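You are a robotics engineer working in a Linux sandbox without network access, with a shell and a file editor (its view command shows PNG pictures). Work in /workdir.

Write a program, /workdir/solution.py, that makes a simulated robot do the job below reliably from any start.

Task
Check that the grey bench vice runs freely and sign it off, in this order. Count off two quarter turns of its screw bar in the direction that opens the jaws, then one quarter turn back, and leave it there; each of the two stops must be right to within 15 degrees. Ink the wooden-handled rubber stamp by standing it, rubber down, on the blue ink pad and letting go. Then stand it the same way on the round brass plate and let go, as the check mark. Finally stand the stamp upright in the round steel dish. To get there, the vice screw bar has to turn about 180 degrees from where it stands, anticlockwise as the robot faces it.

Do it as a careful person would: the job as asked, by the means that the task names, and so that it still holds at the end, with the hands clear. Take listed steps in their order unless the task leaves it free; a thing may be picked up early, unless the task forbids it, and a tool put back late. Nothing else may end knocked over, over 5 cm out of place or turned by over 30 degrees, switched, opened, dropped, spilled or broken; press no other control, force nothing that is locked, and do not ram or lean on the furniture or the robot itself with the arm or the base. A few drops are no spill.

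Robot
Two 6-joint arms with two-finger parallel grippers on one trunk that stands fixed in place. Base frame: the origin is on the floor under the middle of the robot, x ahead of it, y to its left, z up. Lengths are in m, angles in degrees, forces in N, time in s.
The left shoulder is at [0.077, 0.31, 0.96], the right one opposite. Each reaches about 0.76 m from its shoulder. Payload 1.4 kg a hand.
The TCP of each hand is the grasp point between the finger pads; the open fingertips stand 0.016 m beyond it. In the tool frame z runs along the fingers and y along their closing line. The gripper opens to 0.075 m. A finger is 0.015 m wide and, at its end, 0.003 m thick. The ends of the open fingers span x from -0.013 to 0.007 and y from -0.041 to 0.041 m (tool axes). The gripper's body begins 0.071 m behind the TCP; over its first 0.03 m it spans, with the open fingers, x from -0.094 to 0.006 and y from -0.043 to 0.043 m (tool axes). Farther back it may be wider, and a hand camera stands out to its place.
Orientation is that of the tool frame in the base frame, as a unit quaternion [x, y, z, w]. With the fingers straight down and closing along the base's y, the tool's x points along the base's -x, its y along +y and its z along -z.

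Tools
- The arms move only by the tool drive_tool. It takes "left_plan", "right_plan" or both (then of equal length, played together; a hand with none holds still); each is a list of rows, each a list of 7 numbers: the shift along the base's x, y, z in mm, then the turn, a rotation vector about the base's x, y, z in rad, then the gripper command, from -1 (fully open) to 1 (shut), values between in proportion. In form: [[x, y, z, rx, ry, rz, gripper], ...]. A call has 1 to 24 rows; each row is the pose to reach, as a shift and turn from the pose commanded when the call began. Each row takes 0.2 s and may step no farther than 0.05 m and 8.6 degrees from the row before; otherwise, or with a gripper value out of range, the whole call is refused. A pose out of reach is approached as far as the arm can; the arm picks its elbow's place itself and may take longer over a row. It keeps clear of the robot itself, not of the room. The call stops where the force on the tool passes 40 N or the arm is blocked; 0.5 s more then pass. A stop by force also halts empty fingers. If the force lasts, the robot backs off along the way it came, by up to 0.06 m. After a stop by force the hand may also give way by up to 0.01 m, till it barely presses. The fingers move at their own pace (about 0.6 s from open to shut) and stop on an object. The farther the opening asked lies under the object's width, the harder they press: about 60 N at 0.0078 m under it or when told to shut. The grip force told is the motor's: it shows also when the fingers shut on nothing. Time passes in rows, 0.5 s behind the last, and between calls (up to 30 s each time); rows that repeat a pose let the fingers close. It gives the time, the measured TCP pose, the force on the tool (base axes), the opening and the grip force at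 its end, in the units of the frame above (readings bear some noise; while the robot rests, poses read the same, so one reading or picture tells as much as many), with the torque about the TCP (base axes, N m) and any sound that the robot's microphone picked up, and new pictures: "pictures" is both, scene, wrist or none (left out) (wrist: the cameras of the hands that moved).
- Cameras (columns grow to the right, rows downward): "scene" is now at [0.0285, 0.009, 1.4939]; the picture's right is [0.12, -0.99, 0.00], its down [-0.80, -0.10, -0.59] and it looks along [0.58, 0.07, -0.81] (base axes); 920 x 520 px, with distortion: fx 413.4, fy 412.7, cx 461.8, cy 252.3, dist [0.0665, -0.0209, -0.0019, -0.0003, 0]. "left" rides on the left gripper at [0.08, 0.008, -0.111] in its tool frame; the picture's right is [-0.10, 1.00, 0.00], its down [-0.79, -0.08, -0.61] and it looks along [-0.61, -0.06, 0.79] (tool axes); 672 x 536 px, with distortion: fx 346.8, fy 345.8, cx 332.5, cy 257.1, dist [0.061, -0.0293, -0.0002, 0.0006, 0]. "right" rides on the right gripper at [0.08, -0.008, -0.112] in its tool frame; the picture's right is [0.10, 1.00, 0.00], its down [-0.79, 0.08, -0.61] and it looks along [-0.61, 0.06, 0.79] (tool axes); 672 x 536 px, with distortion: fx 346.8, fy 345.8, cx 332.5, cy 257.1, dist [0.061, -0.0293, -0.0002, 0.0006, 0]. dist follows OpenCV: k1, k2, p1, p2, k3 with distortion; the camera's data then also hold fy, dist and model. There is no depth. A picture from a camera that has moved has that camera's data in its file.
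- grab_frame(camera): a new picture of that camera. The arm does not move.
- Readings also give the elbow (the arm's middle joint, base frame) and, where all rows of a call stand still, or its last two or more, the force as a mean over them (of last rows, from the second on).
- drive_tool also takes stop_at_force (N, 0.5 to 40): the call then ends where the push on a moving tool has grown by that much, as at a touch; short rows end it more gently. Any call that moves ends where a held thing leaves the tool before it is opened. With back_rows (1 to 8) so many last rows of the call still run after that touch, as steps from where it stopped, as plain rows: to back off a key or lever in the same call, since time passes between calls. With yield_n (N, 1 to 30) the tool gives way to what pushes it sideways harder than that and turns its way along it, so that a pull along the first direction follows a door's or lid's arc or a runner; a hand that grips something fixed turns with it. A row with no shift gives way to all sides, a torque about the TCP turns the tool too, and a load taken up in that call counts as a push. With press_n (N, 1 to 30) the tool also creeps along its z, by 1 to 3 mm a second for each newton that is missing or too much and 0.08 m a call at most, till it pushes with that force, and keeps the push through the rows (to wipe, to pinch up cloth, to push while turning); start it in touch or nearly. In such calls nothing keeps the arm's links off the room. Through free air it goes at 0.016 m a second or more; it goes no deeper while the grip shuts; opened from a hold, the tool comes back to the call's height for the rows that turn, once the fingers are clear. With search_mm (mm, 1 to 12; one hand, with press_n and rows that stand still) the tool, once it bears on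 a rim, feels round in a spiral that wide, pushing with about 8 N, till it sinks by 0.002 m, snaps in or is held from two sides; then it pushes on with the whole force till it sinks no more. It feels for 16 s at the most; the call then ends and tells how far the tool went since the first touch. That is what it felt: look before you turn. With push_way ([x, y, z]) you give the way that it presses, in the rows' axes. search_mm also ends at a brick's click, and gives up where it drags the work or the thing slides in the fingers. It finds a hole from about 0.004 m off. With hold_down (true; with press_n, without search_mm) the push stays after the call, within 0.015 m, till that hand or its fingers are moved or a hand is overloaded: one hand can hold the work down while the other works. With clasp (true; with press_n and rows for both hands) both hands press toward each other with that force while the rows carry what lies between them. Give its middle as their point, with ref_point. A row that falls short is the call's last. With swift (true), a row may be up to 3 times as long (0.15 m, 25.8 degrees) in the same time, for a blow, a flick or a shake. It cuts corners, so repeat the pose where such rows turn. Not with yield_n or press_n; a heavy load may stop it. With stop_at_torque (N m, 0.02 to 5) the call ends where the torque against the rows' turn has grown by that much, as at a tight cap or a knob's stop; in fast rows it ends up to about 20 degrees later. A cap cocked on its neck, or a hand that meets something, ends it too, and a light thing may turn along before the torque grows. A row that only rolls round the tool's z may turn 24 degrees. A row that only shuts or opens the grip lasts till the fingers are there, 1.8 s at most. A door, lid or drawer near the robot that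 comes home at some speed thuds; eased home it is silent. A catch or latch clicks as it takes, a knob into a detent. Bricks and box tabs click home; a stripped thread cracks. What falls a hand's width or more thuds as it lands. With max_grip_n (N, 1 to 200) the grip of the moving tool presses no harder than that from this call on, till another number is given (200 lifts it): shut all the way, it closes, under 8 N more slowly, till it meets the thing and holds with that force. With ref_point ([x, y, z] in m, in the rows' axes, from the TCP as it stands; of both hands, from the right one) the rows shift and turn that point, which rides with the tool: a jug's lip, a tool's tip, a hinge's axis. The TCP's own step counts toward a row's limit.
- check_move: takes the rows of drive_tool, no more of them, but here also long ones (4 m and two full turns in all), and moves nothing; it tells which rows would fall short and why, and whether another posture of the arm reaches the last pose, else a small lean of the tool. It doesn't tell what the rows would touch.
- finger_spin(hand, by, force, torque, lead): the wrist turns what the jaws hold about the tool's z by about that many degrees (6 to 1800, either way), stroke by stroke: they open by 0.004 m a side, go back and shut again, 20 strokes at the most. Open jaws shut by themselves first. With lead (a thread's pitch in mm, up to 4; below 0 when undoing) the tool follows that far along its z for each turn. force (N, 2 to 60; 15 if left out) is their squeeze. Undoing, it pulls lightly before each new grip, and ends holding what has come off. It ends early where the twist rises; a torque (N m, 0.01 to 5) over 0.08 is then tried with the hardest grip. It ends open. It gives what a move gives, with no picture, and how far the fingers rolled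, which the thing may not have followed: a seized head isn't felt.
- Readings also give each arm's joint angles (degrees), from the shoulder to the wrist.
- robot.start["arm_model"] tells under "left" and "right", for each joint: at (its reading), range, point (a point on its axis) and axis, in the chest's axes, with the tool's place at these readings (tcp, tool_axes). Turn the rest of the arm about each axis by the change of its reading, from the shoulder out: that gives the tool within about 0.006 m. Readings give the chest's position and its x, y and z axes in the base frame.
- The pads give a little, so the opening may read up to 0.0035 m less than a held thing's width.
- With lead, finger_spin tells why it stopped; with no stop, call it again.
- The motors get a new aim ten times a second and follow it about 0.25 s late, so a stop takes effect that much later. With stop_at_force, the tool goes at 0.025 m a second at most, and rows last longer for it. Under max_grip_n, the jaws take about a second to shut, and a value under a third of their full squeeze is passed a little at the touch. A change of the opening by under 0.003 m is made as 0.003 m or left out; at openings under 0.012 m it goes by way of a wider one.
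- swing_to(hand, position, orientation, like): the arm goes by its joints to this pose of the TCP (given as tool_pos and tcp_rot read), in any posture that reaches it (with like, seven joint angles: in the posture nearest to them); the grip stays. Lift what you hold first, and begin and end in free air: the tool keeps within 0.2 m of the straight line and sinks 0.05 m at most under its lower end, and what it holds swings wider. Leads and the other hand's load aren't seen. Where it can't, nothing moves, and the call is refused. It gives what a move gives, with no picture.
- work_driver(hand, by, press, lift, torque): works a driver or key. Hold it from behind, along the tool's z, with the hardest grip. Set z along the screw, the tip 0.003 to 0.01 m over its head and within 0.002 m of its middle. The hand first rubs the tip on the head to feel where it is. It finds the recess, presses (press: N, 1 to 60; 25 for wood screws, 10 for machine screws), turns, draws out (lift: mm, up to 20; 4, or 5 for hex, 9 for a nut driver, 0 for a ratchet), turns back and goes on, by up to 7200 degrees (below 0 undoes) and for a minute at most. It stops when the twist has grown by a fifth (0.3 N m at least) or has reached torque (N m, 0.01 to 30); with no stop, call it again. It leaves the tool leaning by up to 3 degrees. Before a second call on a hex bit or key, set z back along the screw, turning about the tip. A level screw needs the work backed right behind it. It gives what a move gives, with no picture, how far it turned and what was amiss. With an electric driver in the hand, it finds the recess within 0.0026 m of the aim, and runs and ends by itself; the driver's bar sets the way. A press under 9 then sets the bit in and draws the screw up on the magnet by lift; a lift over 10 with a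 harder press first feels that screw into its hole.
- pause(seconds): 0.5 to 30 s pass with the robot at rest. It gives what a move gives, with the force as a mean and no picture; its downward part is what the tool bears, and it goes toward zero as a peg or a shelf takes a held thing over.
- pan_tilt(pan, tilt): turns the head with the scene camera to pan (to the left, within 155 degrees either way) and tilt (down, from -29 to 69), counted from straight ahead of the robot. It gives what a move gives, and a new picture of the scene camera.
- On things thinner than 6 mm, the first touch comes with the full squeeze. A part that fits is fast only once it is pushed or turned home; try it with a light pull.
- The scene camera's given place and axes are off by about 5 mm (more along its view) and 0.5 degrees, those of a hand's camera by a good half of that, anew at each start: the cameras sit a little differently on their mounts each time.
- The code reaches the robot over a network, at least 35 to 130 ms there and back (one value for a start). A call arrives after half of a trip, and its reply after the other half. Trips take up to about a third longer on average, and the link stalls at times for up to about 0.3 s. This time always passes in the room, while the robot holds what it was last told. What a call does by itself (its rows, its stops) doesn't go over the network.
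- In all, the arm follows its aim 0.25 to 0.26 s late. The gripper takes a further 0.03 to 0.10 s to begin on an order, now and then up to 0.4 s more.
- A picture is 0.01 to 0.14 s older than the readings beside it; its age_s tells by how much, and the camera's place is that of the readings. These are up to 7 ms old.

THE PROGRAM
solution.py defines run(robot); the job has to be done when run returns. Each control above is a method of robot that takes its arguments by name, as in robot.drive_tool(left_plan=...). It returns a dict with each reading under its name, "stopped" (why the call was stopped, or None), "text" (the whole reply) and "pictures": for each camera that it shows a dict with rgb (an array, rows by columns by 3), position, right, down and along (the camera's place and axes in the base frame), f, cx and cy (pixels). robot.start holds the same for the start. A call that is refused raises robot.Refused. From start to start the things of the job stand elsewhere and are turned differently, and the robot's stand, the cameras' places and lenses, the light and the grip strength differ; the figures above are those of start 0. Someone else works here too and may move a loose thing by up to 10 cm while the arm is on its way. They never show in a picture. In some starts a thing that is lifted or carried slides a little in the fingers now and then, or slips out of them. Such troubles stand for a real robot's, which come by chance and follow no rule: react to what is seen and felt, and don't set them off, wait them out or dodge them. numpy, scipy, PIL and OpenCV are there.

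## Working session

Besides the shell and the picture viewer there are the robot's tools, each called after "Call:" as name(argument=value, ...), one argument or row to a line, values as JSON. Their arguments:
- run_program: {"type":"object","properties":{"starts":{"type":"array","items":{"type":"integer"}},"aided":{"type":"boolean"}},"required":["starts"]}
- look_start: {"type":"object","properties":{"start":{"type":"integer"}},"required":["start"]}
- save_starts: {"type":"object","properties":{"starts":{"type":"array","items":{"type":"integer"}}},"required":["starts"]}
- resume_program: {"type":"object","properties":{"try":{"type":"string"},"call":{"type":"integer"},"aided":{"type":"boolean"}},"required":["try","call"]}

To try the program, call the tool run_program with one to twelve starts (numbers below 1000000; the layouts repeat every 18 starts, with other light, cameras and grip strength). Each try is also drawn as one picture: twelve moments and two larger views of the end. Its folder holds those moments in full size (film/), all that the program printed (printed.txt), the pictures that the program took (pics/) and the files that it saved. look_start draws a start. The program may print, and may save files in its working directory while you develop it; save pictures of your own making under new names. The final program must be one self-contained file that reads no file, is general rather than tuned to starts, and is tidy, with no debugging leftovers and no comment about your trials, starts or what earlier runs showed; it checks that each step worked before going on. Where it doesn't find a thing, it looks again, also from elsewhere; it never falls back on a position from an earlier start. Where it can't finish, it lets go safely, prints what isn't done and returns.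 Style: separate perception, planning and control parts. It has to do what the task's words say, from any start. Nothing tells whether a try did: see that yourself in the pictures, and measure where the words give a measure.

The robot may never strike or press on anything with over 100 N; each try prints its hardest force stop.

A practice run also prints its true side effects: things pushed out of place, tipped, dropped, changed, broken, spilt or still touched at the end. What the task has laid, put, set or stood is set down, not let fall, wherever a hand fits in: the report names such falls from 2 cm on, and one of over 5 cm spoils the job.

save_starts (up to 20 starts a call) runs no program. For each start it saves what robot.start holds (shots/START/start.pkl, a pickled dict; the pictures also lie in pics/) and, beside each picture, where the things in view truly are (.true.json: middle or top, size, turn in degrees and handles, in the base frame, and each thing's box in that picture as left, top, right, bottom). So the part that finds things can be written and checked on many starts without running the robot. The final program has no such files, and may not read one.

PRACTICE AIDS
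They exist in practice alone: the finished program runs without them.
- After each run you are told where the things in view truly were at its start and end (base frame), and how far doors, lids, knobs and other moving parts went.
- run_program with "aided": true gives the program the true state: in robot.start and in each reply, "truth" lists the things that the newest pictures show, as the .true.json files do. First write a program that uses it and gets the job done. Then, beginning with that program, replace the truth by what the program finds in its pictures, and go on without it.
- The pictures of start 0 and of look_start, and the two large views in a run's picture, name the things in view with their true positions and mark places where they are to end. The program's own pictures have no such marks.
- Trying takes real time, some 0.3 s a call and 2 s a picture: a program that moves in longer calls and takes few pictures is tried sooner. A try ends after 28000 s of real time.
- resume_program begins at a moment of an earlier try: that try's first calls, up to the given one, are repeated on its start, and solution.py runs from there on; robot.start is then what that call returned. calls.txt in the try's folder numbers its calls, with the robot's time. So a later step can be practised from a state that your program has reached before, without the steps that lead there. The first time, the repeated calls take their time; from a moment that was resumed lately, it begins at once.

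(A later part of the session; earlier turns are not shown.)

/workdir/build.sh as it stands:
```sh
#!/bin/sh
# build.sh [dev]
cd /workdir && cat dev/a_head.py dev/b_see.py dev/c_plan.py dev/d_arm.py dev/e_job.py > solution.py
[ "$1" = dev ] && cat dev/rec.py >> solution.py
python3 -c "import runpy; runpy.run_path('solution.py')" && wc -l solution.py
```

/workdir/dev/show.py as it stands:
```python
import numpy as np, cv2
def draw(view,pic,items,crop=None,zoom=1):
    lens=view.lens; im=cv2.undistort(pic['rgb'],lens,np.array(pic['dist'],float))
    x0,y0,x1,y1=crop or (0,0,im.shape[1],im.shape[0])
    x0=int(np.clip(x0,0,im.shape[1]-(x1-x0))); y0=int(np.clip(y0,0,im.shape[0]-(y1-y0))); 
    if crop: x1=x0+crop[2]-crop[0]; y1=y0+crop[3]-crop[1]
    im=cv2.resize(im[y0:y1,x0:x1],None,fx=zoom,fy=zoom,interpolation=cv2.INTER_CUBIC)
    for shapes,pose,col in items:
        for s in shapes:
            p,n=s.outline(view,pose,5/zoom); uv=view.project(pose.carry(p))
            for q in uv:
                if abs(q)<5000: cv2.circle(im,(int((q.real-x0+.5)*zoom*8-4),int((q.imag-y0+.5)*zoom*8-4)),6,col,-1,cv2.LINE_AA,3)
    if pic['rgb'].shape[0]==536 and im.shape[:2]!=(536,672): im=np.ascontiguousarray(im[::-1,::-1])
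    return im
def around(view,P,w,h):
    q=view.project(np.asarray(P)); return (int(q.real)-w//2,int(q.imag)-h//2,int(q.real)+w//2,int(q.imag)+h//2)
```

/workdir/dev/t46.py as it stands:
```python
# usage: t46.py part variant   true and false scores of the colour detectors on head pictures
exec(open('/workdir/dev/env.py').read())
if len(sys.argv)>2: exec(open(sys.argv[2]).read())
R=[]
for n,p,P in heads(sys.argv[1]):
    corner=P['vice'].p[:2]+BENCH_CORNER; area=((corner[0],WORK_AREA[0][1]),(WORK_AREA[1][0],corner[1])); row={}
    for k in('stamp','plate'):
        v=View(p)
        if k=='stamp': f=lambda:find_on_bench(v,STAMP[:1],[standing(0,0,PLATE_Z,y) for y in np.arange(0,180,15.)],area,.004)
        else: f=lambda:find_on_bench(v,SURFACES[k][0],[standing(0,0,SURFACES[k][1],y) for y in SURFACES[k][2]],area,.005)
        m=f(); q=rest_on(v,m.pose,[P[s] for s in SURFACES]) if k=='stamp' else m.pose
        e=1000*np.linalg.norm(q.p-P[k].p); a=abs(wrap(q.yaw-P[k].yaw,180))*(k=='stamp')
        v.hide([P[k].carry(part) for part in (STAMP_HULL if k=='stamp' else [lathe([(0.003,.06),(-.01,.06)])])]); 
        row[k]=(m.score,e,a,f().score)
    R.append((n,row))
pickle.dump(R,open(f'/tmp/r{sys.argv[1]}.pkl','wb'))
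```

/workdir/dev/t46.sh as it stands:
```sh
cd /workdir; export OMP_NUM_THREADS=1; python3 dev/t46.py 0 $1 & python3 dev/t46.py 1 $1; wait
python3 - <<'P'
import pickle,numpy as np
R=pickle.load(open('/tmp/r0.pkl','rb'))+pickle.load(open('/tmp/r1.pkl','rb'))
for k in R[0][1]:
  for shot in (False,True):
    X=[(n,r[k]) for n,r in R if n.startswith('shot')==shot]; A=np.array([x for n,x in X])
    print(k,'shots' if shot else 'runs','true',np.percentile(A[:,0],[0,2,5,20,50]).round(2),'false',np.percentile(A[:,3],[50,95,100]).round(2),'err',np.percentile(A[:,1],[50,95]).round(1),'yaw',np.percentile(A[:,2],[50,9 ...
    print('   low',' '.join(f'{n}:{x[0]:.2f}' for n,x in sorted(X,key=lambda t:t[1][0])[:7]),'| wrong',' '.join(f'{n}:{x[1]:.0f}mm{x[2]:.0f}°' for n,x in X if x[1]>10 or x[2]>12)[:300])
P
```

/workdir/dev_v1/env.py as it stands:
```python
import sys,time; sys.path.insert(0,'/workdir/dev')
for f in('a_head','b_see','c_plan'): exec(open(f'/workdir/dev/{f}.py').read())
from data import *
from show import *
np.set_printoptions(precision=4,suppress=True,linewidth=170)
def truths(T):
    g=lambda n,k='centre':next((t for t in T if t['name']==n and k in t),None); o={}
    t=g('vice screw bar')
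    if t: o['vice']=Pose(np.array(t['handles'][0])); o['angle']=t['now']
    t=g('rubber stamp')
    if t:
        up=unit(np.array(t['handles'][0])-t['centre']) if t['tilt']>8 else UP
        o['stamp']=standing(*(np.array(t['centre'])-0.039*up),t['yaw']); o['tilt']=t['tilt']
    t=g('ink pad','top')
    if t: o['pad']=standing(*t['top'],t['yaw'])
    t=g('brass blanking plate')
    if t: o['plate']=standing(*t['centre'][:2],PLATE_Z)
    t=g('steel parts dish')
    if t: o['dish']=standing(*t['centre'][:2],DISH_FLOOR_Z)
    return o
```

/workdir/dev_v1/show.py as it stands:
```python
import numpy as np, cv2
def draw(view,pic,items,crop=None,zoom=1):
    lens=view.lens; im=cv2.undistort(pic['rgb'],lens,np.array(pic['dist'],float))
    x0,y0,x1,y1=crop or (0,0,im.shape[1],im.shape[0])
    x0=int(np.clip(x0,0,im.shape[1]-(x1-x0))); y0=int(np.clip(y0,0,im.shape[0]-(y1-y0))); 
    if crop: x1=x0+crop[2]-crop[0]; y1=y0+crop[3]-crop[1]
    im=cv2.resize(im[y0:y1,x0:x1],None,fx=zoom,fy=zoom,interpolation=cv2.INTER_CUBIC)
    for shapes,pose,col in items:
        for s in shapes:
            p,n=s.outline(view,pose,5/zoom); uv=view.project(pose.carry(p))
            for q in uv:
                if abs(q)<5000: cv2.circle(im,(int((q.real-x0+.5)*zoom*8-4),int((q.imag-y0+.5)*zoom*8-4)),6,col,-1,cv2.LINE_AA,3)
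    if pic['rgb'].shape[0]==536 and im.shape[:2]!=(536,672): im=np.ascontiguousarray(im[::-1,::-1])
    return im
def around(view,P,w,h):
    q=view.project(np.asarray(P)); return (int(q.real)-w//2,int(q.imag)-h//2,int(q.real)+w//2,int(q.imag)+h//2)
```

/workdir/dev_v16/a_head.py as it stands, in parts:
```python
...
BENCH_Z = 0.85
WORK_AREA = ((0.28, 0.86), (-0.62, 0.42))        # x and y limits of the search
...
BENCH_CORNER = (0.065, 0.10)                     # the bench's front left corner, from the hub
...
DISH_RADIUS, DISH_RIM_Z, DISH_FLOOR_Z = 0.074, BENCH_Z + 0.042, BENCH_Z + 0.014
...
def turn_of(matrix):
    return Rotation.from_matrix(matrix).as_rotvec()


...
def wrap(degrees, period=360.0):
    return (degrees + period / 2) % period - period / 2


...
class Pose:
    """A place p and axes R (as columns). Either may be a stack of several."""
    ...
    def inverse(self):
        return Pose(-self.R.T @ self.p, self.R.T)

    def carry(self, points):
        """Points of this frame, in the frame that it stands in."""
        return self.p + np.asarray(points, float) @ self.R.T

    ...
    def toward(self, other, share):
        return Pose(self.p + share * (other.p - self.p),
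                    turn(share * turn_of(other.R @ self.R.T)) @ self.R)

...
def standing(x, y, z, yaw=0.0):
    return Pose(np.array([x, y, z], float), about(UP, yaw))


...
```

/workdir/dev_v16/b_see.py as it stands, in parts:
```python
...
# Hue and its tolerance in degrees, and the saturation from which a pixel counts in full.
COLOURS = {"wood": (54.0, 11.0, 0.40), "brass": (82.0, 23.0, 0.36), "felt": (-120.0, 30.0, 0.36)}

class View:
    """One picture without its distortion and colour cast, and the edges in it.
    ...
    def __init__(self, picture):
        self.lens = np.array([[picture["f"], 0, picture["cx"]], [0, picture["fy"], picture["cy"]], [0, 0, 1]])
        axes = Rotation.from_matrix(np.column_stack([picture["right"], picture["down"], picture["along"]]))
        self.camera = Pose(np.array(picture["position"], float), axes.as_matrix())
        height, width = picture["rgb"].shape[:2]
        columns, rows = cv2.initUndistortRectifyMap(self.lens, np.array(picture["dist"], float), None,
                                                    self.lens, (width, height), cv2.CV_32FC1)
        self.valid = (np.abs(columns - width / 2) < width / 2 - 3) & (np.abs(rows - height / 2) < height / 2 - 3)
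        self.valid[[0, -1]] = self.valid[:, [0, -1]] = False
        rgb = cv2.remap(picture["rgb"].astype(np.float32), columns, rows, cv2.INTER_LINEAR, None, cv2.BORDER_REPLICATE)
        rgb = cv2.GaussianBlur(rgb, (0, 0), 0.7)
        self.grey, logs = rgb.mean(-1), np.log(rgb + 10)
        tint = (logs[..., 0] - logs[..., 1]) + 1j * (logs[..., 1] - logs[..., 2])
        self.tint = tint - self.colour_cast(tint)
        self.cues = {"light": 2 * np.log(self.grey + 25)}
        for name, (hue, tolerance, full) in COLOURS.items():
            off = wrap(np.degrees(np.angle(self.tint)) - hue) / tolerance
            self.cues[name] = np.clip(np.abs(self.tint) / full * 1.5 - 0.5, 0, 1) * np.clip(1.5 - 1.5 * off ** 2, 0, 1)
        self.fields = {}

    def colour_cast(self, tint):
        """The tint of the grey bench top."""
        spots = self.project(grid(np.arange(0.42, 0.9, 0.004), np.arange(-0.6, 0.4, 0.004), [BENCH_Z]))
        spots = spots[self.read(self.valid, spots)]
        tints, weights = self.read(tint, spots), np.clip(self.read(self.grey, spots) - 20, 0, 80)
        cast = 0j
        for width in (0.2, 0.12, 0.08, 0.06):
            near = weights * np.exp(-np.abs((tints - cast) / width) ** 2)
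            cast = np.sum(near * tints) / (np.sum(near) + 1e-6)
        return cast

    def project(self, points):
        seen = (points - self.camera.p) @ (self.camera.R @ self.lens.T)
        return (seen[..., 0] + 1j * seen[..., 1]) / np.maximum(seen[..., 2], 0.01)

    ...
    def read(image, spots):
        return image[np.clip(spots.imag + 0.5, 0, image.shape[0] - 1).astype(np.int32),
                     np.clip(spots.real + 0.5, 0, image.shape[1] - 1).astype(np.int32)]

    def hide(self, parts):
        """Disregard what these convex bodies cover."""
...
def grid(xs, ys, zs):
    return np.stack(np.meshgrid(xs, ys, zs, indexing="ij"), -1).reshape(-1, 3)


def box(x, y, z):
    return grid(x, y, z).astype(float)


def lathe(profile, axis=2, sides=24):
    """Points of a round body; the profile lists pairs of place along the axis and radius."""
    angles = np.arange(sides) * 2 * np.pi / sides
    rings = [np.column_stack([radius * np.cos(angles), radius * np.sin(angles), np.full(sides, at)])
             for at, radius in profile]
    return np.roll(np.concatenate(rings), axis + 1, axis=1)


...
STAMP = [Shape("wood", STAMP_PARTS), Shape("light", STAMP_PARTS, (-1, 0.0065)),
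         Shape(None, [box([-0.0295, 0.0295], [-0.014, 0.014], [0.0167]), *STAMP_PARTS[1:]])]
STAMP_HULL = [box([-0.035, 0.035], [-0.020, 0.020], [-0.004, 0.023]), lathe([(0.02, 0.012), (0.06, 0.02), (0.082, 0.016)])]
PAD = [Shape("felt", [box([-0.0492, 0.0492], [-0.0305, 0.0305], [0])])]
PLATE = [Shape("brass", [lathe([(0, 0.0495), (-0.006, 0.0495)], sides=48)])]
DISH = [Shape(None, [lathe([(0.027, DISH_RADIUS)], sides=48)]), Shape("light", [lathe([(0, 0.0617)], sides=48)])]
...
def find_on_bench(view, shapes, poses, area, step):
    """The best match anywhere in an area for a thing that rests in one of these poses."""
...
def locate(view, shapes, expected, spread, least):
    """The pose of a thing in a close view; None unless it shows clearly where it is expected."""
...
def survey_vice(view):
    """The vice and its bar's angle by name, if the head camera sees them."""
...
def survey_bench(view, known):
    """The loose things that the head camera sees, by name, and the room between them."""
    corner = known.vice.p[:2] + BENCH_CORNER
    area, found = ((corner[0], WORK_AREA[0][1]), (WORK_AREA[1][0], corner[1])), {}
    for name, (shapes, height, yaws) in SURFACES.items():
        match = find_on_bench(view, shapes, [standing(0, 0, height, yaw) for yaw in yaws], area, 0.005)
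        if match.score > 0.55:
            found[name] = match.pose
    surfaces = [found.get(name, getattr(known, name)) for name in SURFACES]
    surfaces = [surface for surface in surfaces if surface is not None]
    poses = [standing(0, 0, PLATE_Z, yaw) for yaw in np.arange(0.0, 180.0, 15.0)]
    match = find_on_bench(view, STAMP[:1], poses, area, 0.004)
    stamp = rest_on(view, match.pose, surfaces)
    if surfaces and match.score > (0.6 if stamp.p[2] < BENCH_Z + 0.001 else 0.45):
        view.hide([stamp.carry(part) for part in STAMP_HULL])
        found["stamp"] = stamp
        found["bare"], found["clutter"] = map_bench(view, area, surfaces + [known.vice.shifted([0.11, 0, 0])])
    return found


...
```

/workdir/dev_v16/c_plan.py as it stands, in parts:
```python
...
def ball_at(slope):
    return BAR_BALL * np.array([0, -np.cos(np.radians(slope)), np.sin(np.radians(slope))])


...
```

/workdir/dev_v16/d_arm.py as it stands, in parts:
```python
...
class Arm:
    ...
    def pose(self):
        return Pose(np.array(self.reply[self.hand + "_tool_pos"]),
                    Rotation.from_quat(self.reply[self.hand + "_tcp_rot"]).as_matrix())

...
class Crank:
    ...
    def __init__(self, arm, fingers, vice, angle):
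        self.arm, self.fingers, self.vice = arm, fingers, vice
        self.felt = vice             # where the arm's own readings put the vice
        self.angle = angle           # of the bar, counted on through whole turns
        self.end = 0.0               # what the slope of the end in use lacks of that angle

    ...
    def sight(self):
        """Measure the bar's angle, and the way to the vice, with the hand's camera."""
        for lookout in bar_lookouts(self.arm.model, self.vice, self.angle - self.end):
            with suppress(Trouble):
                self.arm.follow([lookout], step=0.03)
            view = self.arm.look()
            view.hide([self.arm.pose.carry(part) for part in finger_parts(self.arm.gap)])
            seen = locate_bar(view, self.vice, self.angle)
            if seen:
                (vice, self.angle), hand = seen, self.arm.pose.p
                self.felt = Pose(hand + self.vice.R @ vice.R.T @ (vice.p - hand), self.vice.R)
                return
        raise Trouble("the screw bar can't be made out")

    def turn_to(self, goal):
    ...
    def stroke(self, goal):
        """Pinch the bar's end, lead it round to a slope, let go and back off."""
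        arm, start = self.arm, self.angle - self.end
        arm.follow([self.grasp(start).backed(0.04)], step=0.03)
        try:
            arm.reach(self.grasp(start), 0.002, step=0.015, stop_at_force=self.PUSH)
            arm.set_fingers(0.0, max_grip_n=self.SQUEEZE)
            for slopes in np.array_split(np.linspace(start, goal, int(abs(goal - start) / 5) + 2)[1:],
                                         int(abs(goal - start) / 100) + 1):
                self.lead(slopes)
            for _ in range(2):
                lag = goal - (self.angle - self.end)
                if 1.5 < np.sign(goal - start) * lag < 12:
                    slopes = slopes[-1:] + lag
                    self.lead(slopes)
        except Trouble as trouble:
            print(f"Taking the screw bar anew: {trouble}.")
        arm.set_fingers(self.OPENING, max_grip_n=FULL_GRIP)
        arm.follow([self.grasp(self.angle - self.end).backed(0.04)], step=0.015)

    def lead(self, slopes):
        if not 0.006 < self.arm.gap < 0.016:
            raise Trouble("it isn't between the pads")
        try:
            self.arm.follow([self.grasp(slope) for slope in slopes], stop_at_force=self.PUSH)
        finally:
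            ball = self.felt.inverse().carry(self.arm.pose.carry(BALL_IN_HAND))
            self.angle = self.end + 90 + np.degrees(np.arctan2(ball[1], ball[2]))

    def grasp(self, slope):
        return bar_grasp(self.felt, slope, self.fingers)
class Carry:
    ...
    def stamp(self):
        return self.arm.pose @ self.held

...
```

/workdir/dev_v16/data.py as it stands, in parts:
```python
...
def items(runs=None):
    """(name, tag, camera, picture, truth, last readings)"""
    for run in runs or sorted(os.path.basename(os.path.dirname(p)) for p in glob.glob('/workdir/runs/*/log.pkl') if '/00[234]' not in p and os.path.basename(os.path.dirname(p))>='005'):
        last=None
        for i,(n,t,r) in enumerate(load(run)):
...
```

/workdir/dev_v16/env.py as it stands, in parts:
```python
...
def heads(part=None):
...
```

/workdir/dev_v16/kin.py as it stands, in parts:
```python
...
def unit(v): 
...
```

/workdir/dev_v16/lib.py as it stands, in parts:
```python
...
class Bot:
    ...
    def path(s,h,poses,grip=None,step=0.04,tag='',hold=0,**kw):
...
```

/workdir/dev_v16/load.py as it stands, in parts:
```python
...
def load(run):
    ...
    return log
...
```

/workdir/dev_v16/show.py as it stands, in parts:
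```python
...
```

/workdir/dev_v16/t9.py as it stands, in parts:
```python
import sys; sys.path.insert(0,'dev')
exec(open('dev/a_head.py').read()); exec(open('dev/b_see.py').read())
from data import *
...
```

```bash
cd /workdir && python3 - <<'E'
s=open('dev/b_see.py').read()
s=s.replace('''COLOURS = {"wood": (54.0, 11.0, 0.40), "brass": (82.0, 23.0, 0.36), "felt": (-120.0, 30.0, 0.36)}''',
'''COLOURS = {"wood": (48.0, 16.0, 0.45), "brass": (80.0, 30.0, 0.45), "felt": (-115.0, 30.0, 0.42)}''')
s=s.replace('''        self.grey, logs = rgb.mean(-1), np.log(rgb + 10)
        tint = (logs[..., 0] - logs[..., 1]) + 1j * (logs[..., 1] - logs[..., 2])
        self.tint = tint - self.colour_cast(tint)
        self.cues = {"light": 2 * np.log(self.grey + 25)}
        for name, (hue, tolerance, full) in COLOURS.items():
            off = wrap(np.degrees(np.angle(self.tint)) - hue) / tolerance
            self.cues[name] = np.clip(np.abs(self.tint) / full * 1.5 - 0.5, 0, 1) * np.clip(1.5 - 1.5 * off ** 2, 0, 1)
        self.fields = {}

    def colour_cast(self, tint):
        """The tint of the grey bench top."""
        spots = self.project(grid(np.arange(0.42, 0.9, 0.004), np.arange(-0.6, 0.4, 0.004), [BENCH_Z]))
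        spots = spots[self.read(self.valid, spots)]
        tints, weights = self.read(tint, spots), np.clip(self.read(self.grey, spots) - 20, 0, 80)
        cast = 0j
        for width in (0.2, 0.12, 0.08, 0.06):
            near = weights * np.exp(-np.abs((tints - cast) / width) ** 2)
            cast = np.sum(near * tints) / (np.sum(near) + 1e-6)
        return cast
''','''        grey = rgb.mean(-1)
        red, green, blue = np.moveaxis(np.minimum((rgb + 10) * self.white_balance(rgb), 265), -1, 0)
        tint = (red - green + 1j * (green - blue)) / (np.minimum(grey, 80) + 10)
        self.cues = {"light": 2 * np.log(grey + 25)}
        for name, (hue, tolerance, full) in COLOURS.items():
            off = wrap(np.degrees(np.angle(tint)) - hue) / tolerance
            self.cues[name] = np.clip(np.abs(tint) / full * 1.5 - 0.5, 0, 1) * np.clip(1.5 - 1.5 * off ** 2, 0, 1)
        self.fields = {}

    def white_balance(self, rgb):
        """Gains for red, green and blue that make the bench top grey."""
        spots = self.project(grid(np.arange(0.42, 0.9, 0.004), np.arange(-0.6, 0.4, 0.004), [BENCH_Z]))
        colours = self.read(rgb, spots[self.read(self.valid, spots)])
        tints = np.log((colours + 10) / (colours[:, 1:2] + 10))
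        weights = np.clip(colours.mean(1) - 20, 0, 80) * (colours.max(1) < 245)
        cast = np.zeros(3)
        for width in (0.2, 0.12, 0.08, 0.06):
            near = weights * np.exp(-np.sum(((tints - cast) / width) ** 2, 1))
            cast = near @ tints / (near.sum() + 1e-6)
        return np.exp(cast.max() - cast)
''')
open('dev/b_see.py','w').write(s)
E
sh dev/t46.sh
cat > /tmp/va.py <<'E'
COLOURS.update(wood=(50.0,22.0,0.45))
E
sh dev/t46.sh /tmp/va.py
cat > /tmp/va.py <<'E'
COLOURS.update(wood=(48.0,16.0,0.36),brass=(80,30,.36))
E
sh dev/t46.sh /tmp/va.py
```

```text
stamp runs true [0.65 0.7  0.78 0.85 0.88] false [0.4  0.44 0.46] err [0.8 1.9] yaw [1.5 8.5]
   low 307#108:0.65 309#109:0.66 307#84:0.66 307#85:0.67 307#31:0.70 307#33:0.71 307#32:0.71 | wrong 111#107:2mm14° 307#31:0mm14° 307#84:1mm14° 307#108:4mm34°
stamp shots true [0.85 0.87 0.87 0.88 0.89] false [0.41 0.49 0.51] err [4.5 9.3] yaw [1.2 5.4]
   low shot456:0.85 shot7:0.87 shot420:0.87 shot439:0.87 shot415:0.87 shot448:0.87 shot432:0.87 | wrong shot420:12mm19° shot432:11mm1°
plate runs true [0.68 0.69 0.71 0.83 0.92] false [0.06 0.19 0.33] err [1. 2.] yaw [0. 0.]
   low 309#54:0.68 307#33:0.68 309#31:0.69 307#58:0.69 309#109:0.69 307#57:0.69 307#108:0.70 | wrong 
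plate shots true [0.79 0.79 0.84 0.9  0.93] false [0.06 0.2  0.24] err [3.5 6.5] yaw [0. 0.]
   low shot12:0.79 shot2:0.79 shot433:0.80 shot407:0.83 shot434:0.84 shot453:0.84 shot454:0.85 | wrong 
stamp runs true [0.48 0.51 0.57 0.81 0.87] false [0.44 0.62 0.69] err [0.9 2.9] yaw [2.1 9.7]
   low 203#107:0.48 303#80:0.50 131#119:0.50 24#79:0.50 105#76:0.51 120#113:0.51 34#78:0.55 | wrong 104#105:3mm15° 105#76:42mm78° 111#107:2mm14° 306#80:1mm15° 122#110:1mm13° 307#84:1mm15° 307#108:4mm34°
stamp shots true [0.85 0.87 0.87 0.88 0.89] false [0.47 0.6  0.65] err [4.4 9.3] yaw [1.2 5.4]
   low shot456:0.85 shot420:0.86 shot7:0.87 shot439:0.87 shot415:0.87 shot432:0.87 shot448:0.87 | wrong shot432:11mm1°
plate runs true [0.68 0.69 0.71 0.83 0.92] false [0.06 0.19 0.33] err [1. 2.] yaw [0. 0.]
   low 309#54:0.68 307#33:0.68 309#31:0.69 307#58:0.69 309#109:0.69 307#57:0.69 307#108:0.70 | wrong 
plate shots true [0.79 0.79 0.84 0.9  0.93] false [0.06 0.2  0.24] err [3.5 6.5] yaw [0. 0.]
   low shot12:0.79 shot2:0.79 shot433:0.80 shot407:0.83 shot434:0.84 shot453:0.84 shot454:0.85 | wrong 
stamp runs true [0.64 0.7  0.8  0.85 0.89] false [0.41 0.44 0.47] err [0.9 2. ] yaw [1.8 8.2]
   low 307#108:0.64 307#84:0.67 307#85:0.68 309#109:0.69 307#31:0.70 307#32:0.71 105#76:0.71 | wrong 103#104:2mm12° 111#107:2mm14° 307#31:1mm15° 307#84:1mm13° 307#108:5mm34°
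stamp shots true [0.85 0.86 0.87 0.88 0.89] false [0.42 0.51 0.56] err [4.5 9.3] yaw [1.2 5.7]
   low shot456:0.85 shot420:0.86 shot444:0.86 shot448:0.87 shot429:0.87 shot426:0.88 shot7:0.88 | wrong shot432:11mm2°
plate runs true [0.72 0.75 0.78 0.84 0.93] false [0.16 0.25 0.35] err [1.1 2.3] yaw [0. 0.]
   low 309#31:0.72 309#54:0.73 309#109:0.73 309#82:0.74 307#84:0.75 307#85:0.75 307#33:0.76 | wrong 
plate shots true [0.83 0.86 0.88 0.92 0.93] false [0.15 0.26 0.44] err [3.5 6.2] yaw [0. 0.]
   low shot12:0.83 shot2:0.85 shot433:0.86 shot434:0.87 shot407:0.88 shot435:0.88 shot440:0.88 | wrong 
```

```bash
cd /workdir && sed -i 's/^COLOURS = .*/COLOURS = {"wood": (48.0, 16.0, 0.45), "brass": (80.0, 30.0, 0.40), "felt": (-115.0, 30.0, 0.42)}/' dev/b_see.py && cat > dev/t47.py <<'E'
# re-fit logged hand pictures; compare with the logged fits
exec(open('/workdir/dev/env.py').read())
if len(sys.argv)>2: exec(open(sys.argv[2]).read())
SH=dict(stamp=STAMP,pad=PAD,plate=PLATE,dish=DISH); R=[]
for k,d in enumerate(sorted(glob.glob('/workdir/runs/01[5-7]*'))):
    if k%2!=int(sys.argv[1]): continue
    run=os.path.basename(d); log=load(run); F=pickle.load(open(d+'/finds.pkl','rb')); G={}
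    for f in F:
        if f[1] in SH: G.setdefault((f[0],f[1]),[]).append(f)
    last=None
    for (i,kind),fs in G.items():
        p=next(iter(log[i][2]['pictures'].values())); v=View(p)
        if kind!='stamp': v.hide([last.carry(q) for q in STAMP_HULL])
        sc=[]; real=find_near
        def find_near(*a):
            m=real(*a); sc.append(m); return m
        locate(v,SH[kind],Pose(fs[0][2],fs[0][3]),fs[0][7],0.0); find_near=real; m=sc[-1]; o=fs[-1]
        if kind=='stamp': last=m.pose
        e=m.pose.p-o[4]; ray=unit(o[4]-v.camera.p)
        R.append((f'{run[9:]}#{i}',kind,log[i][1].split('.')[0],o[6],m.score,1000*e@ray,1000*np.linalg.norm(e-ray*(e@ray)),np.degrees(np.linalg.norm(turn_of(m.pose.R@o[5].T)))))
pickle.dump(R,open(f'/tmp/h{sys.argv[1]}.pkl','wb'))
E
cat > dev/t47.sh <<'E'
cd /workdir; export OMP_NUM_THREADS=1; python3 dev/t47.py 0 $1 & python3 dev/t47.py 1 $1; wait
python3 - <<'P'
import pickle,numpy as np
R=pickle.load(open('/tmp/h0.pkl','rb'))+pickle.load(open('/tmp/h1.pkl','rb'))
for key in sorted({r[1:3] for r in R}):
    X=[r for r in R if r[1:3]==key]; A=np.array([r[3:] for r in X]); q=lambda c,p:np.percentile(A[:,c],p).round(2)
    print(*key,len(X),'old',q(0,[0,5,50]),'new',q(1,[0,5,50]),'depth',q(2,[0,5,50,95,100]),'across',q(3,[50,95,100]),'rot',q(4,[50,95,100]))
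    print('   low',' '.join(f'{r[0]}:{r[4]:.2f}' for r in sorted(X,key=lambda r:r[4])[:5]),'| off',' '.join(f'{r[0]}:{r[5]:.0f},{r[6]:.0f},{r[7]:.0f}°' for r in X if abs(r[5])>4 or r[6]>2.5 or r[7]>4)[:250])
P
E
time sh dev/t47.sh
```

```text
dish set_down 62 old [0.72 0.74 0.82] new [0.72 0.74 0.82] depth [-0.6  -0.06  0.    0.03  0.56] across [0.   0.24 0.78] rot [0.02 0.46 0.91]
   low 311#126:0.72 203#125:0.72 131#138:0.74 300#139:0.74 120#132:0.74 | off 
pad set_down 62 old [0.54 0.71 0.82] new [0.54 0.78 0.86] depth [-0.83 -0.65  0.17  0.97  4.37] across [0.21 1.06 3.22] rot [0.32 1.12 2.05]
   low 111#51:0.54 203#74:0.72 311#72:0.78 311#77:0.78 111#46:0.79 | off 203#71:4,3,2°
plate set_down 62 old [0.52 0.77 0.86] new [0.69 0.79 0.86] depth [-0.74 -0.5  -0.29 -0.05  0.44] across [0.12 0.37 0.82] rot [0.15 0.49 1.46]
   low 302#89:0.69 131#111:0.72 302#93:0.77 311#102:0.79 109#86:0.80 | off 
stamp pick_up 223 old [0.37 0.52 0.61] new [0.37 0.52 0.62] depth [-3.18 -1.64 -0.48  0.07  1.39] across [0.12 0.45 0.99] rot [0.33 1.1  2.59]
   low 102#75:0.37 102#101:0.41 102#67:0.41 102#83:0.41 102#92:0.42 | off 
stamp set_down 210 old [0.45 0.49 0.58] new [0.47 0.5  0.59] depth [-1.71 -0.52 -0.18  0.06  0.26] across [0.08 0.24 0.98] rot [0.23 0.58 1.45]
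   low 311#102:0.47 311#126:0.47 101#101:0.47 101#75:0.48 311#122:0.48 | off 
real	3m16.835s
user	6m21.563s
sys	0m1.504s
```

```bash
cd /workdir && ls runs/011_start2 runs/010_start2 runs/009_start2 runs/008_start2 runs/006_start2 | tr '\n' ' '; cat > dev/t48.py <<'E'
exec(open('/workdir/dev/env.py').read())
for run in sys.argv[1:]:
    print(run)
    for i,(n,t,r) in enumerate(load(run)):
        T={x['name']:x for x in (r.get('truth') or [])}; s=T.get('rubber stamp')
        if not r['pictures'] or not s: continue
        for h in('left','right'):
            if h in r['pictures'] and 0.012<r[h+'_finger_gap']<.04:
                H=Pose(np.array(r[h+'_tool_pos']),Rotation.from_quat(r[h+'_tcp_rot']).as_matrix())
                print(' ',i,r['time_s'],h,'gap',r[h+'_finger_gap'],'knob in hand',(1000*H.inverse().carry(s['handles'][0])).round(),'centre',(1000*H.inverse().carry(s['centre'])).round(),'tilt',s['tilt'],'z',s['foot_top_z'][0])
E
python3 dev/t48.py 011_start2 010_start2
```

```text
runs/006_start2: calls.txt film film.png log.pkl pics printed.txt solution.py  runs/008_start2: calls.txt film film.png finds.pkl log.pkl pics printed.txt solution.py trace.txt  runs/009_start2: calls.txt film film.png finds.pkl log.pkl pics printed.txt solution.py trace.txt  runs/010_start2: calls.txt film film.png pics printed.txt solution.py  runs/011_start2: calls.txt film film.png fr.pkl pics printed.txt solution.py 011_start2Traceback (most recent call last):
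  File "/workdir/dev/t48.py", line 4, in <module>
    for i,(n,t,r) in enumerate(load(run)):
                               ~~~~^^^^^
  File "/workdir/dev/load.py", line 3, in load
    log=pickle.load(open(f'/workdir/runs/{run}/log.pkl','rb'))
                    ~~~~^^^^^^^^^^^^^^^^^^^^^^^^^^^^^^^^^^^^^
FileNotFoundError: [Errno 2] No such file or directory: '/workdir/runs/011_start2/log.pkl'
```

```bash
cd /workdir && cat > dev/t49.py <<'E'
exec(open('/workdir/dev/env.py').read())
A=[]
for n,p,P in heads(sys.argv[1]):
    if not n.startswith('shot'): continue
    v=View(p); corner=P['vice'].p[:2]+BENCH_CORNER; area=((corner[0],WORK_AREA[0][1]),(WORK_AREA[1][0],corner[1]))
    sc=[]; real=refine
    def refine(*a):
        m=real(*a); sc.append(m.score) if a[-1]==0.004 else 0; return m
    f=survey_vice(v); refine=real
    d=find_on_bench(v,DISH,[standing(0,0,DISH_FLOOR_Z)],area,.005); e=np.linalg.norm(d.pose.p-P['dish'].p)
    v.hide([P['dish'].carry(lathe([(0.03,.082),(-.015,.075)]))]); df=find_on_bench(v,DISH,[standing(0,0,DISH_FLOOR_Z)],area,.005)
    v.hide([P['vice'].carry(box([-.02,.2],[-.09,.09],[-.05,.08]))]); s1=max(sc); sc=[]
    def refine(*a):
        m=real(*a); sc.append(m.score) if a[-1]==0.004 else 0; return m
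    survey_vice(v); refine=real
    A.append((s1,max(sc),1000*np.linalg.norm(f['vice'].p-P['vice'].p) if f else -1,f.get('bar',99),d.score,1000*e,df.score))
    if not f or A[-1][2]>12 or abs(A[-1][3])>6 or d.score<.6 or e>.012: print(n,np.round(A[-1],2))
print(np.percentile(A,[0,5,50,95,100],axis=0).round(2))
E
export OMP_NUM_THREADS=1; python3 dev/t49.py 0 > /tmp/a.txt & python3 dev/t49.py 1; wait; cat /tmp/a.txt
```

```text
shot1 [0.68 0.46 6.44 2.18 0.4  2.08 0.45]
shot3 [0.67 0.47 2.46 2.   0.38 6.33 0.34]
shot7 [  0.64   0.46   0.8    0.53   0.46 245.37   0.46]
shot9 [  0.65   0.39   1.31   2.22   0.5  181.16   0.5 ]
shot11 [  0.65   0.47   3.4    1.46   0.46 321.62   0.46]
shot13 [0.65 0.47 3.98 1.99 0.53 4.04 0.47]
shot15 [0.65 0.37 2.28 2.34 0.49 1.87 0.45]
shot17 [0.65 0.4  0.75 0.92 0.47 7.49 0.41]
shot401 [0.63 0.42 6.26 0.02 0.54 6.66 0.42]
shot403 [ 0.64  0.45  2.1   2.73  0.46 11.04  0.44]
shot405 [  0.63   0.49   6.81   2.56   0.53 179.62   0.53]
shot407 [  0.67   0.49   4.82   1.11   0.51 325.35   0.51]
shot409 [ 0.61  0.45  4.66 -0.1   0.54  7.8   0.46]
shot411 [0.62 0.42 3.96 0.79 0.45 5.2  0.39]
shot413 [0.64 0.44 4.74 1.11 0.44 2.64 0.41]
shot415 [  0.65   0.4    2.42  -0.7    0.37 354.43   0.38]
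shot417 [  0.67   0.41   4.07   2.3    0.43 613.33   0.43]
shot421 [0.63 0.37 5.4  1.56 0.46 4.7  0.45]
shot423 [  0.65   0.44   5.25   3.21   0.53 179.15   0.53]
shot425 [  0.64   0.48   1.22  -0.43   0.45 325.95   0.45]
shot427 [0.62 0.46 2.89 1.38 0.51 4.5  0.41]
shot429 [0.64 0.48 5.62 0.1  0.46 3.86 0.45]
shot431 [0.62 0.46 1.95 0.93 0.43 7.18 0.45]
shot433 [  0.67   0.46   2.82   0.83   0.38 352.8    0.38]
shot435 [0.67 0.41 3.87 0.51 0.4  2.67 0.36]
shot437 [ 0.66  0.41  4.68 -0.76  0.58  4.87  0.43]
shot439 [0.63 0.34 3.16 0.7  0.46 3.03 0.4 ]
shot441 [  0.64   0.43   7.12   0.25   0.51 182.19   0.51]
shot443 [  0.63   0.46   2.79   1.9    0.44 324.22   0.44]
shot445 [0.63 0.42 3.67 3.63 0.51 3.53 0.42]
shot447 [  0.66   0.47   1.94   1.61   0.47 265.49   0.47]
shot449 [ 0.62  0.48  0.78 -0.74  0.47  2.22  0.48]
shot451 [  0.64   0.38   1.34   0.28   0.42 606.95   0.42]
shot453 [  0.64   0.4    4.64   0.47   0.39 612.34   0.39]
shot455 [ 0.64  0.4   4.18 -1.22  0.58  6.86  0.43]
shot457 [  0.67   0.48   3.04   1.91   0.44 267.33   0.44]
shot459 [  0.64   0.4    6.63   5.34   0.52 181.37   0.52]
[[  0.61   0.34   0.75  -1.22   0.37   1.87   0.34]
 [  0.62   0.37   0.8   -0.74   0.38   2.07   0.37]
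 [  0.64   0.44   3.67   1.11   0.46   7.49   0.44]
 [  0.67   0.49   6.64   3.25   0.59 607.49   0.52]
 [  0.68   0.5    7.12   5.34   0.65 613.33   0.53]]
shot0 [  0.66   0.4    2.47   0.77   0.42 348.11   0.42]
shot2 [ 0.67  0.46  3.82 -0.37  0.59  4.07  0.43]
shot4 [  0.64   0.42   8.52   2.85   0.42 309.41   0.42]
shot6 [  0.67   0.48   4.34   2.08   0.45 320.31   0.45]
shot8 [  0.64   0.35   2.72   2.01   0.48 139.67   0.48]
shot10 [ 0.63  0.49  6.68  1.5   0.5  13.46  0.4 ]
shot12 [0.66 0.45 1.85 1.6  0.43 3.67 0.42]
shot400 [  0.65   0.43   3.62   0.24   0.41 339.13   0.41]
shot402 [  0.67   0.46   6.17  -0.36   0.49 326.26   0.49]
shot404 [  0.65   0.44   2.     1.15   0.5  137.67   0.5 ]
shot406 [0.64 0.42 1.39 2.12 0.52 3.99 0.43]
shot408 [0.65 0.45 2.76 1.15 0.43 3.7  0.4 ]
shot414 [  0.66   0.45   3.53   1.64   0.4  133.36   0.38]
shot418 [  0.63   0.42  10.49  -0.16   0.44 121.82   0.52]
shot420 [  0.65   0.39   4.02   0.32   0.43 270.71   0.43]
shot422 [  0.67   0.37   5.7    0.35   0.49 138.56   0.48]
shot424 [0.63 0.43 4.06 0.86 0.54 2.   0.37]
shot426 [0.64 0.46 3.32 1.8  0.41 2.79 0.39]
shot432 [  0.64   0.47   3.82   1.88   0.44 327.68   0.44]
shot436 [  0.64   0.46   4.79   0.04   0.45 333.53   0.45]
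shot438 [  0.66   0.42   3.21  -0.49   0.36 625.6    0.36]
shot440 [  0.67   0.43   2.78   0.88   0.44 143.38   0.46]
shot442 [0.66 0.44 1.42 1.86 0.53 8.08 0.43]
shot444 [  0.65   0.47   3.04   1.25   0.46 335.68   0.46]
shot450 [  0.63   0.45  10.67   4.73   0.43 355.68   0.43]
shot454 [  0.65   0.42   4.92   1.41   0.44 296.34   0.44]
shot456 [  0.64   0.43   7.04   1.22   0.45 271.47   0.45]
shot458 [  0.64   0.43   5.13   2.2    0.44 271.71   0.44]
[[  0.63   0.35   0.93  -0.49   0.36   1.69   0.36]
 [  0.63   0.39   1.35  -0.36   0.41   2.71   0.38]
 [  0.65   0.45   3.82   1.15   0.48 121.82   0.44]
 [  0.67   0.48   8.72   2.27   0.71 348.87   0.5 ]
 [  0.68   0.49  10.67   4.73   0.73 625.6    0.52]]
```

```bash
cd /workdir && python3 dev/t48.py 006_start2 008_start2 009_start2; cat runs/010_start2/printed.txt runs/011_start2/printed.txt | head -20; grep -E "set_down|STOP" runs/009_start2/trace.txt | cut -c1-220
```

```text
006_start2
Traceback (most recent call last):
  File "solution.py", line 1008, in run
    P=Pose(np.array(place),tool_axes(head,tilt)); arm.travel(P)
                                                  ~~~~~~~~~~^^^
  File "solution.py", line 820, in travel
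    self.follow(self.model.sweep(self.aim, pose))
    ~~~~~~~~~~~^^^^^^^^^^^^^^^^^^^^^^^^^^^^^^^^^^
  File "solution.py", line 803, in follow
    raise Trouble(self.reply["stopped"] or f"a pose is out of the {self.hand} hand's reach")
<run_path>.Trouble: a pose is out of the left hand's reach
left [0.25283628 0.52991333 1.06      ] [0.253, 0.5289, 1.0599] None 69.8 69.0 []
[0.2528 0.5292 1.0596]
right [ 0.25283628 -0.52971333  1.06      ] [0.2515, -0.53, 1.0596] None 131.8 131.0 []
[ 0.2519 -0.5297  1.0596]
#49 t116.3 set_down.sight.look TRUE [0.53, 0.039, 0.924] yaw 126.0 tilt 1 z 0.885 | stamp 0.68 d[1,1,0] r[0,0,0] | pad 0.75 d[-9,-4,8] r[-2,0,-5]
#56 t123.9 set_down.sight.look TRUE [0.521, 0.038, 0.914] yaw 126.0 tilt 2 z 0.875 | stamp 0.65 d[0,0,0] r[0,0,0] | pad 0.82 d[0,2,0] r[-1,0,-2]
#79 t162.8 set_down.sight.look TRUE [0.481, -0.104, 0.921] yaw 126.0 tilt 6 z 0.88 | stamp 0.66 d[3,0,-2] r[1,-4,1] | plate 0.88 d[3,-5,5] r[-2,-1,0]
#82 t166.5 set_down.sight.look TRUE [0.481, -0.109, 0.909] yaw 126.0 tilt 7 z 0.868 | stamp 0.68 d[2,1,0] r[1,-2,0] | plate 0.83 d[-1,0,-1] r[-1,-1,0]
#106 t204.2 set_down.sight.look TRUE [0.597, -0.278, 0.964] yaw 114.0 tilt 1 z 0.924 | stamp 0.64 d[0,2,0] r[0,0,0] | dish 0.85 d[-4,-8,5] r[-3,0,0]
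#114 t213.1 set_down.sight.look TRUE [0.592, -0.291, 0.916] yaw 114.0 tilt 1 z 0.876 | stamp 0.62 d[1,0,0] r[0,0,0] | dish 0.80 d[-1,3,0] r[0,-1,0]Traceback (most recent call last):
  File "/workdir/dev/t48.py", line 8, in <module>
    if h in r['pictures'] and 0.012<r[h+'_finger_gap']<.04:
                                    ~^^^^^^^^^^^^^^^^^
KeyError: 'left_finger_gap'
```

```bash
cd /workdir && sed -i "s/0.012<r\[h+'_finger_gap'\]/0.012<r.get(h+'_finger_gap',0)/" dev/t48.py && python3 dev/t48.py 006_start2 008_start2 009_start2 2>&1 | cut -c1-170; cat runs/009_start2/printed.txt
```

```text
006_start2
008_start2
  23 51.3 left gap 0.0398 knob in hand [-198. -356.  283.] centre [-183. -355.  298.] tilt 0 z 0.85
  36 76.8 left gap 0.0398 knob in hand [-211. -265.  310.] centre [-195. -265.  325.] tilt 0 z 0.85
  54 111.8 right gap 0.0296 knob in hand [1. 2. 1.] centre [19.  2. 14.] tilt 1 z 0.974
  57 116.5 right gap 0.0296 knob in hand [1. 2. 1.] centre [19.  3. 13.] tilt 1 z 0.859
  77 151.8 right gap 0.0296 knob in hand [ 3. -0.  1.] centre [21. -1. 14.] tilt 2 z 0.967
  80 159.8 right gap 0.0296 knob in hand [-0.  2. -1.] centre [18.  2. 11.] tilt 0 z 0.975
  82 163.7 right gap 0.0296 knob in hand [-1.  2. -1.] centre [17.  2. 12.] tilt 0 z 0.864
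  100 198.3 right gap 0.0296 knob in hand [5. 0. 2.] centre [21. -1. 18.] tilt 2 z 0.973
  107 210.5 right gap 0.0296 knob in hand [ 3.  2. -1.] centre [18.  2. 15.] tilt 1 z 0.974
  109 214.3 right gap 0.0296 knob in hand [1. 3. 0.] centre [17.  2. 15.] tilt 1 z 0.865
  127 251.1 right gap 0.0296 knob in hand [5. 0. 2.] centre [20.  0. 18.] tilt 2 z 0.969
  130 258.9 right gap 0.0296 knob in hand [ 1.  3. -0.] centre [17.  2. 15.] tilt 1 z 0.974
  133 263.5 right gap 0.0296 knob in hand [ 1.  2. -1.] centre [17.  2. 15.] tilt 1 z 0.862
  153 300.8 right gap 0.0292 knob in hand [3. 1. 1.] centre [19. -3. 16.] tilt 9 z 0.966
  160 313.3 right gap 0.0292 knob in hand [-0.  2. -3.] centre [15. -1. 13.] tilt 9 z 0.97
  163 317.8 right gap 0.0292 knob in hand [-1.  2. -3.] centre [14. -1. 13.] tilt 1 z 0.862
  183 351.7 right gap 0.0265 knob in hand [17.  2. 12.] centre [33.  2. 27.] tilt 3 z 0.952
009_start2
  33 81.0 left gap 0.0398 knob in hand [-207. -272.  308.] centre [-192. -271.  323.] tilt 0 z 0.85
  49 116.3 right gap 0.0289 knob in hand [-3. -2. -3.] centre [15. -2. 10.] tilt 1 z 0.885
  56 123.9 right gap 0.0289 knob in hand [-2. -2. -3.] centre [16. -2. 10.] tilt 2 z 0.875
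  79 162.8 right gap 0.0292 knob in hand [ 3.  3. -6.] centre [17.  1. 11.] tilt 6 z 0.88
  82 166.5 right gap 0.0292 knob in hand [ 3.  2. -6.] centre [17.  2. 11.] tilt 7 z 0.868
  106 204.2 right gap 0.0292 knob in hand [-2.  1. -4.] centre [10.  1. 13.] tilt 1 z 0.924
  114 213.1 right gap 0.0292 knob in hand [-1.  0. -4.] centre [12.  0. 13.] tilt 1 z 0.876
The vice is checked and signed off.
```

```bash
cd /workdir && python3 - <<'E'
s=open('dev/d_arm.py').read()
s=s.replace('''        self.felt = vice             # where the arm's own readings put the vice
''','''        self.felt = None             # where the arm's own readings put the vice
''')
s=s.replace('''                self.felt = Pose(hand + self.vice.R @ vice.R.T @ (vice.p - hand), self.vice.R)
                return
''','''                felt = Pose(hand + self.vice.R @ vice.R.T @ (vice.p - hand), self.vice.R)
                self.felt = felt if self.felt is None else self.felt.toward(felt, 0.4)
                return
''')
s=s.replace('''                    slopes = slopes[-1:] + lag
''','''                    slopes = slopes[-1:] + 0.75 * lag
''')
s=s.replace('''    def lead(self, slopes):
        if not''','''    def lead(self, slopes):
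        """Lead the pinched end through these slopes. Where it draws the hand tells where the hub is."""
        if not''')
s=s.replace('''            self.angle = self.end + 90 + np.degrees(np.arctan2(ball[1], ball[2]))
''','''            self.angle = self.end + 90 + np.degrees(np.arctan2(ball[1], ball[2]))
        self.felt = self.felt @ Pose(0.6 * (ball * [0, 1, 1] - ball_at(self.angle - self.end)))
''')
open('dev/d_arm.py','w').write(s)
s=open('dev/b_see.py').read()
s=s.replace("match.score > (0.6 if stamp.p[2] < BENCH_Z + 0.001 else 0.45)","match.score > (0.6 if stamp.p[2] < BENCH_Z + 0.001 else 0.5)")
open('dev/b_see.py','w').write(s)
E
./build.sh dev; python3 - <<'E'
import pickle
r=pickle.load(open('/workdir/shots/0/start.pkl','rb')); print(r['arm_model']['left']['range'], r['arm_model']['right']['range'])
E
```

```text
1192 solution.py
[[-148.0, 173.0], [-88.0, 118.0], [0.0, 0.0], [2.0, 175.0], [-88.0, 88.0], [2.0, 178.0], [-118.0, 118.0]] [[-148.0, 173.0], [-88.0, 118.0], [0.0, 0.0], [2.0, 175.0], [-88.0, 88.0], [2.0, 178.0], [-118.0, 118.0]]
```

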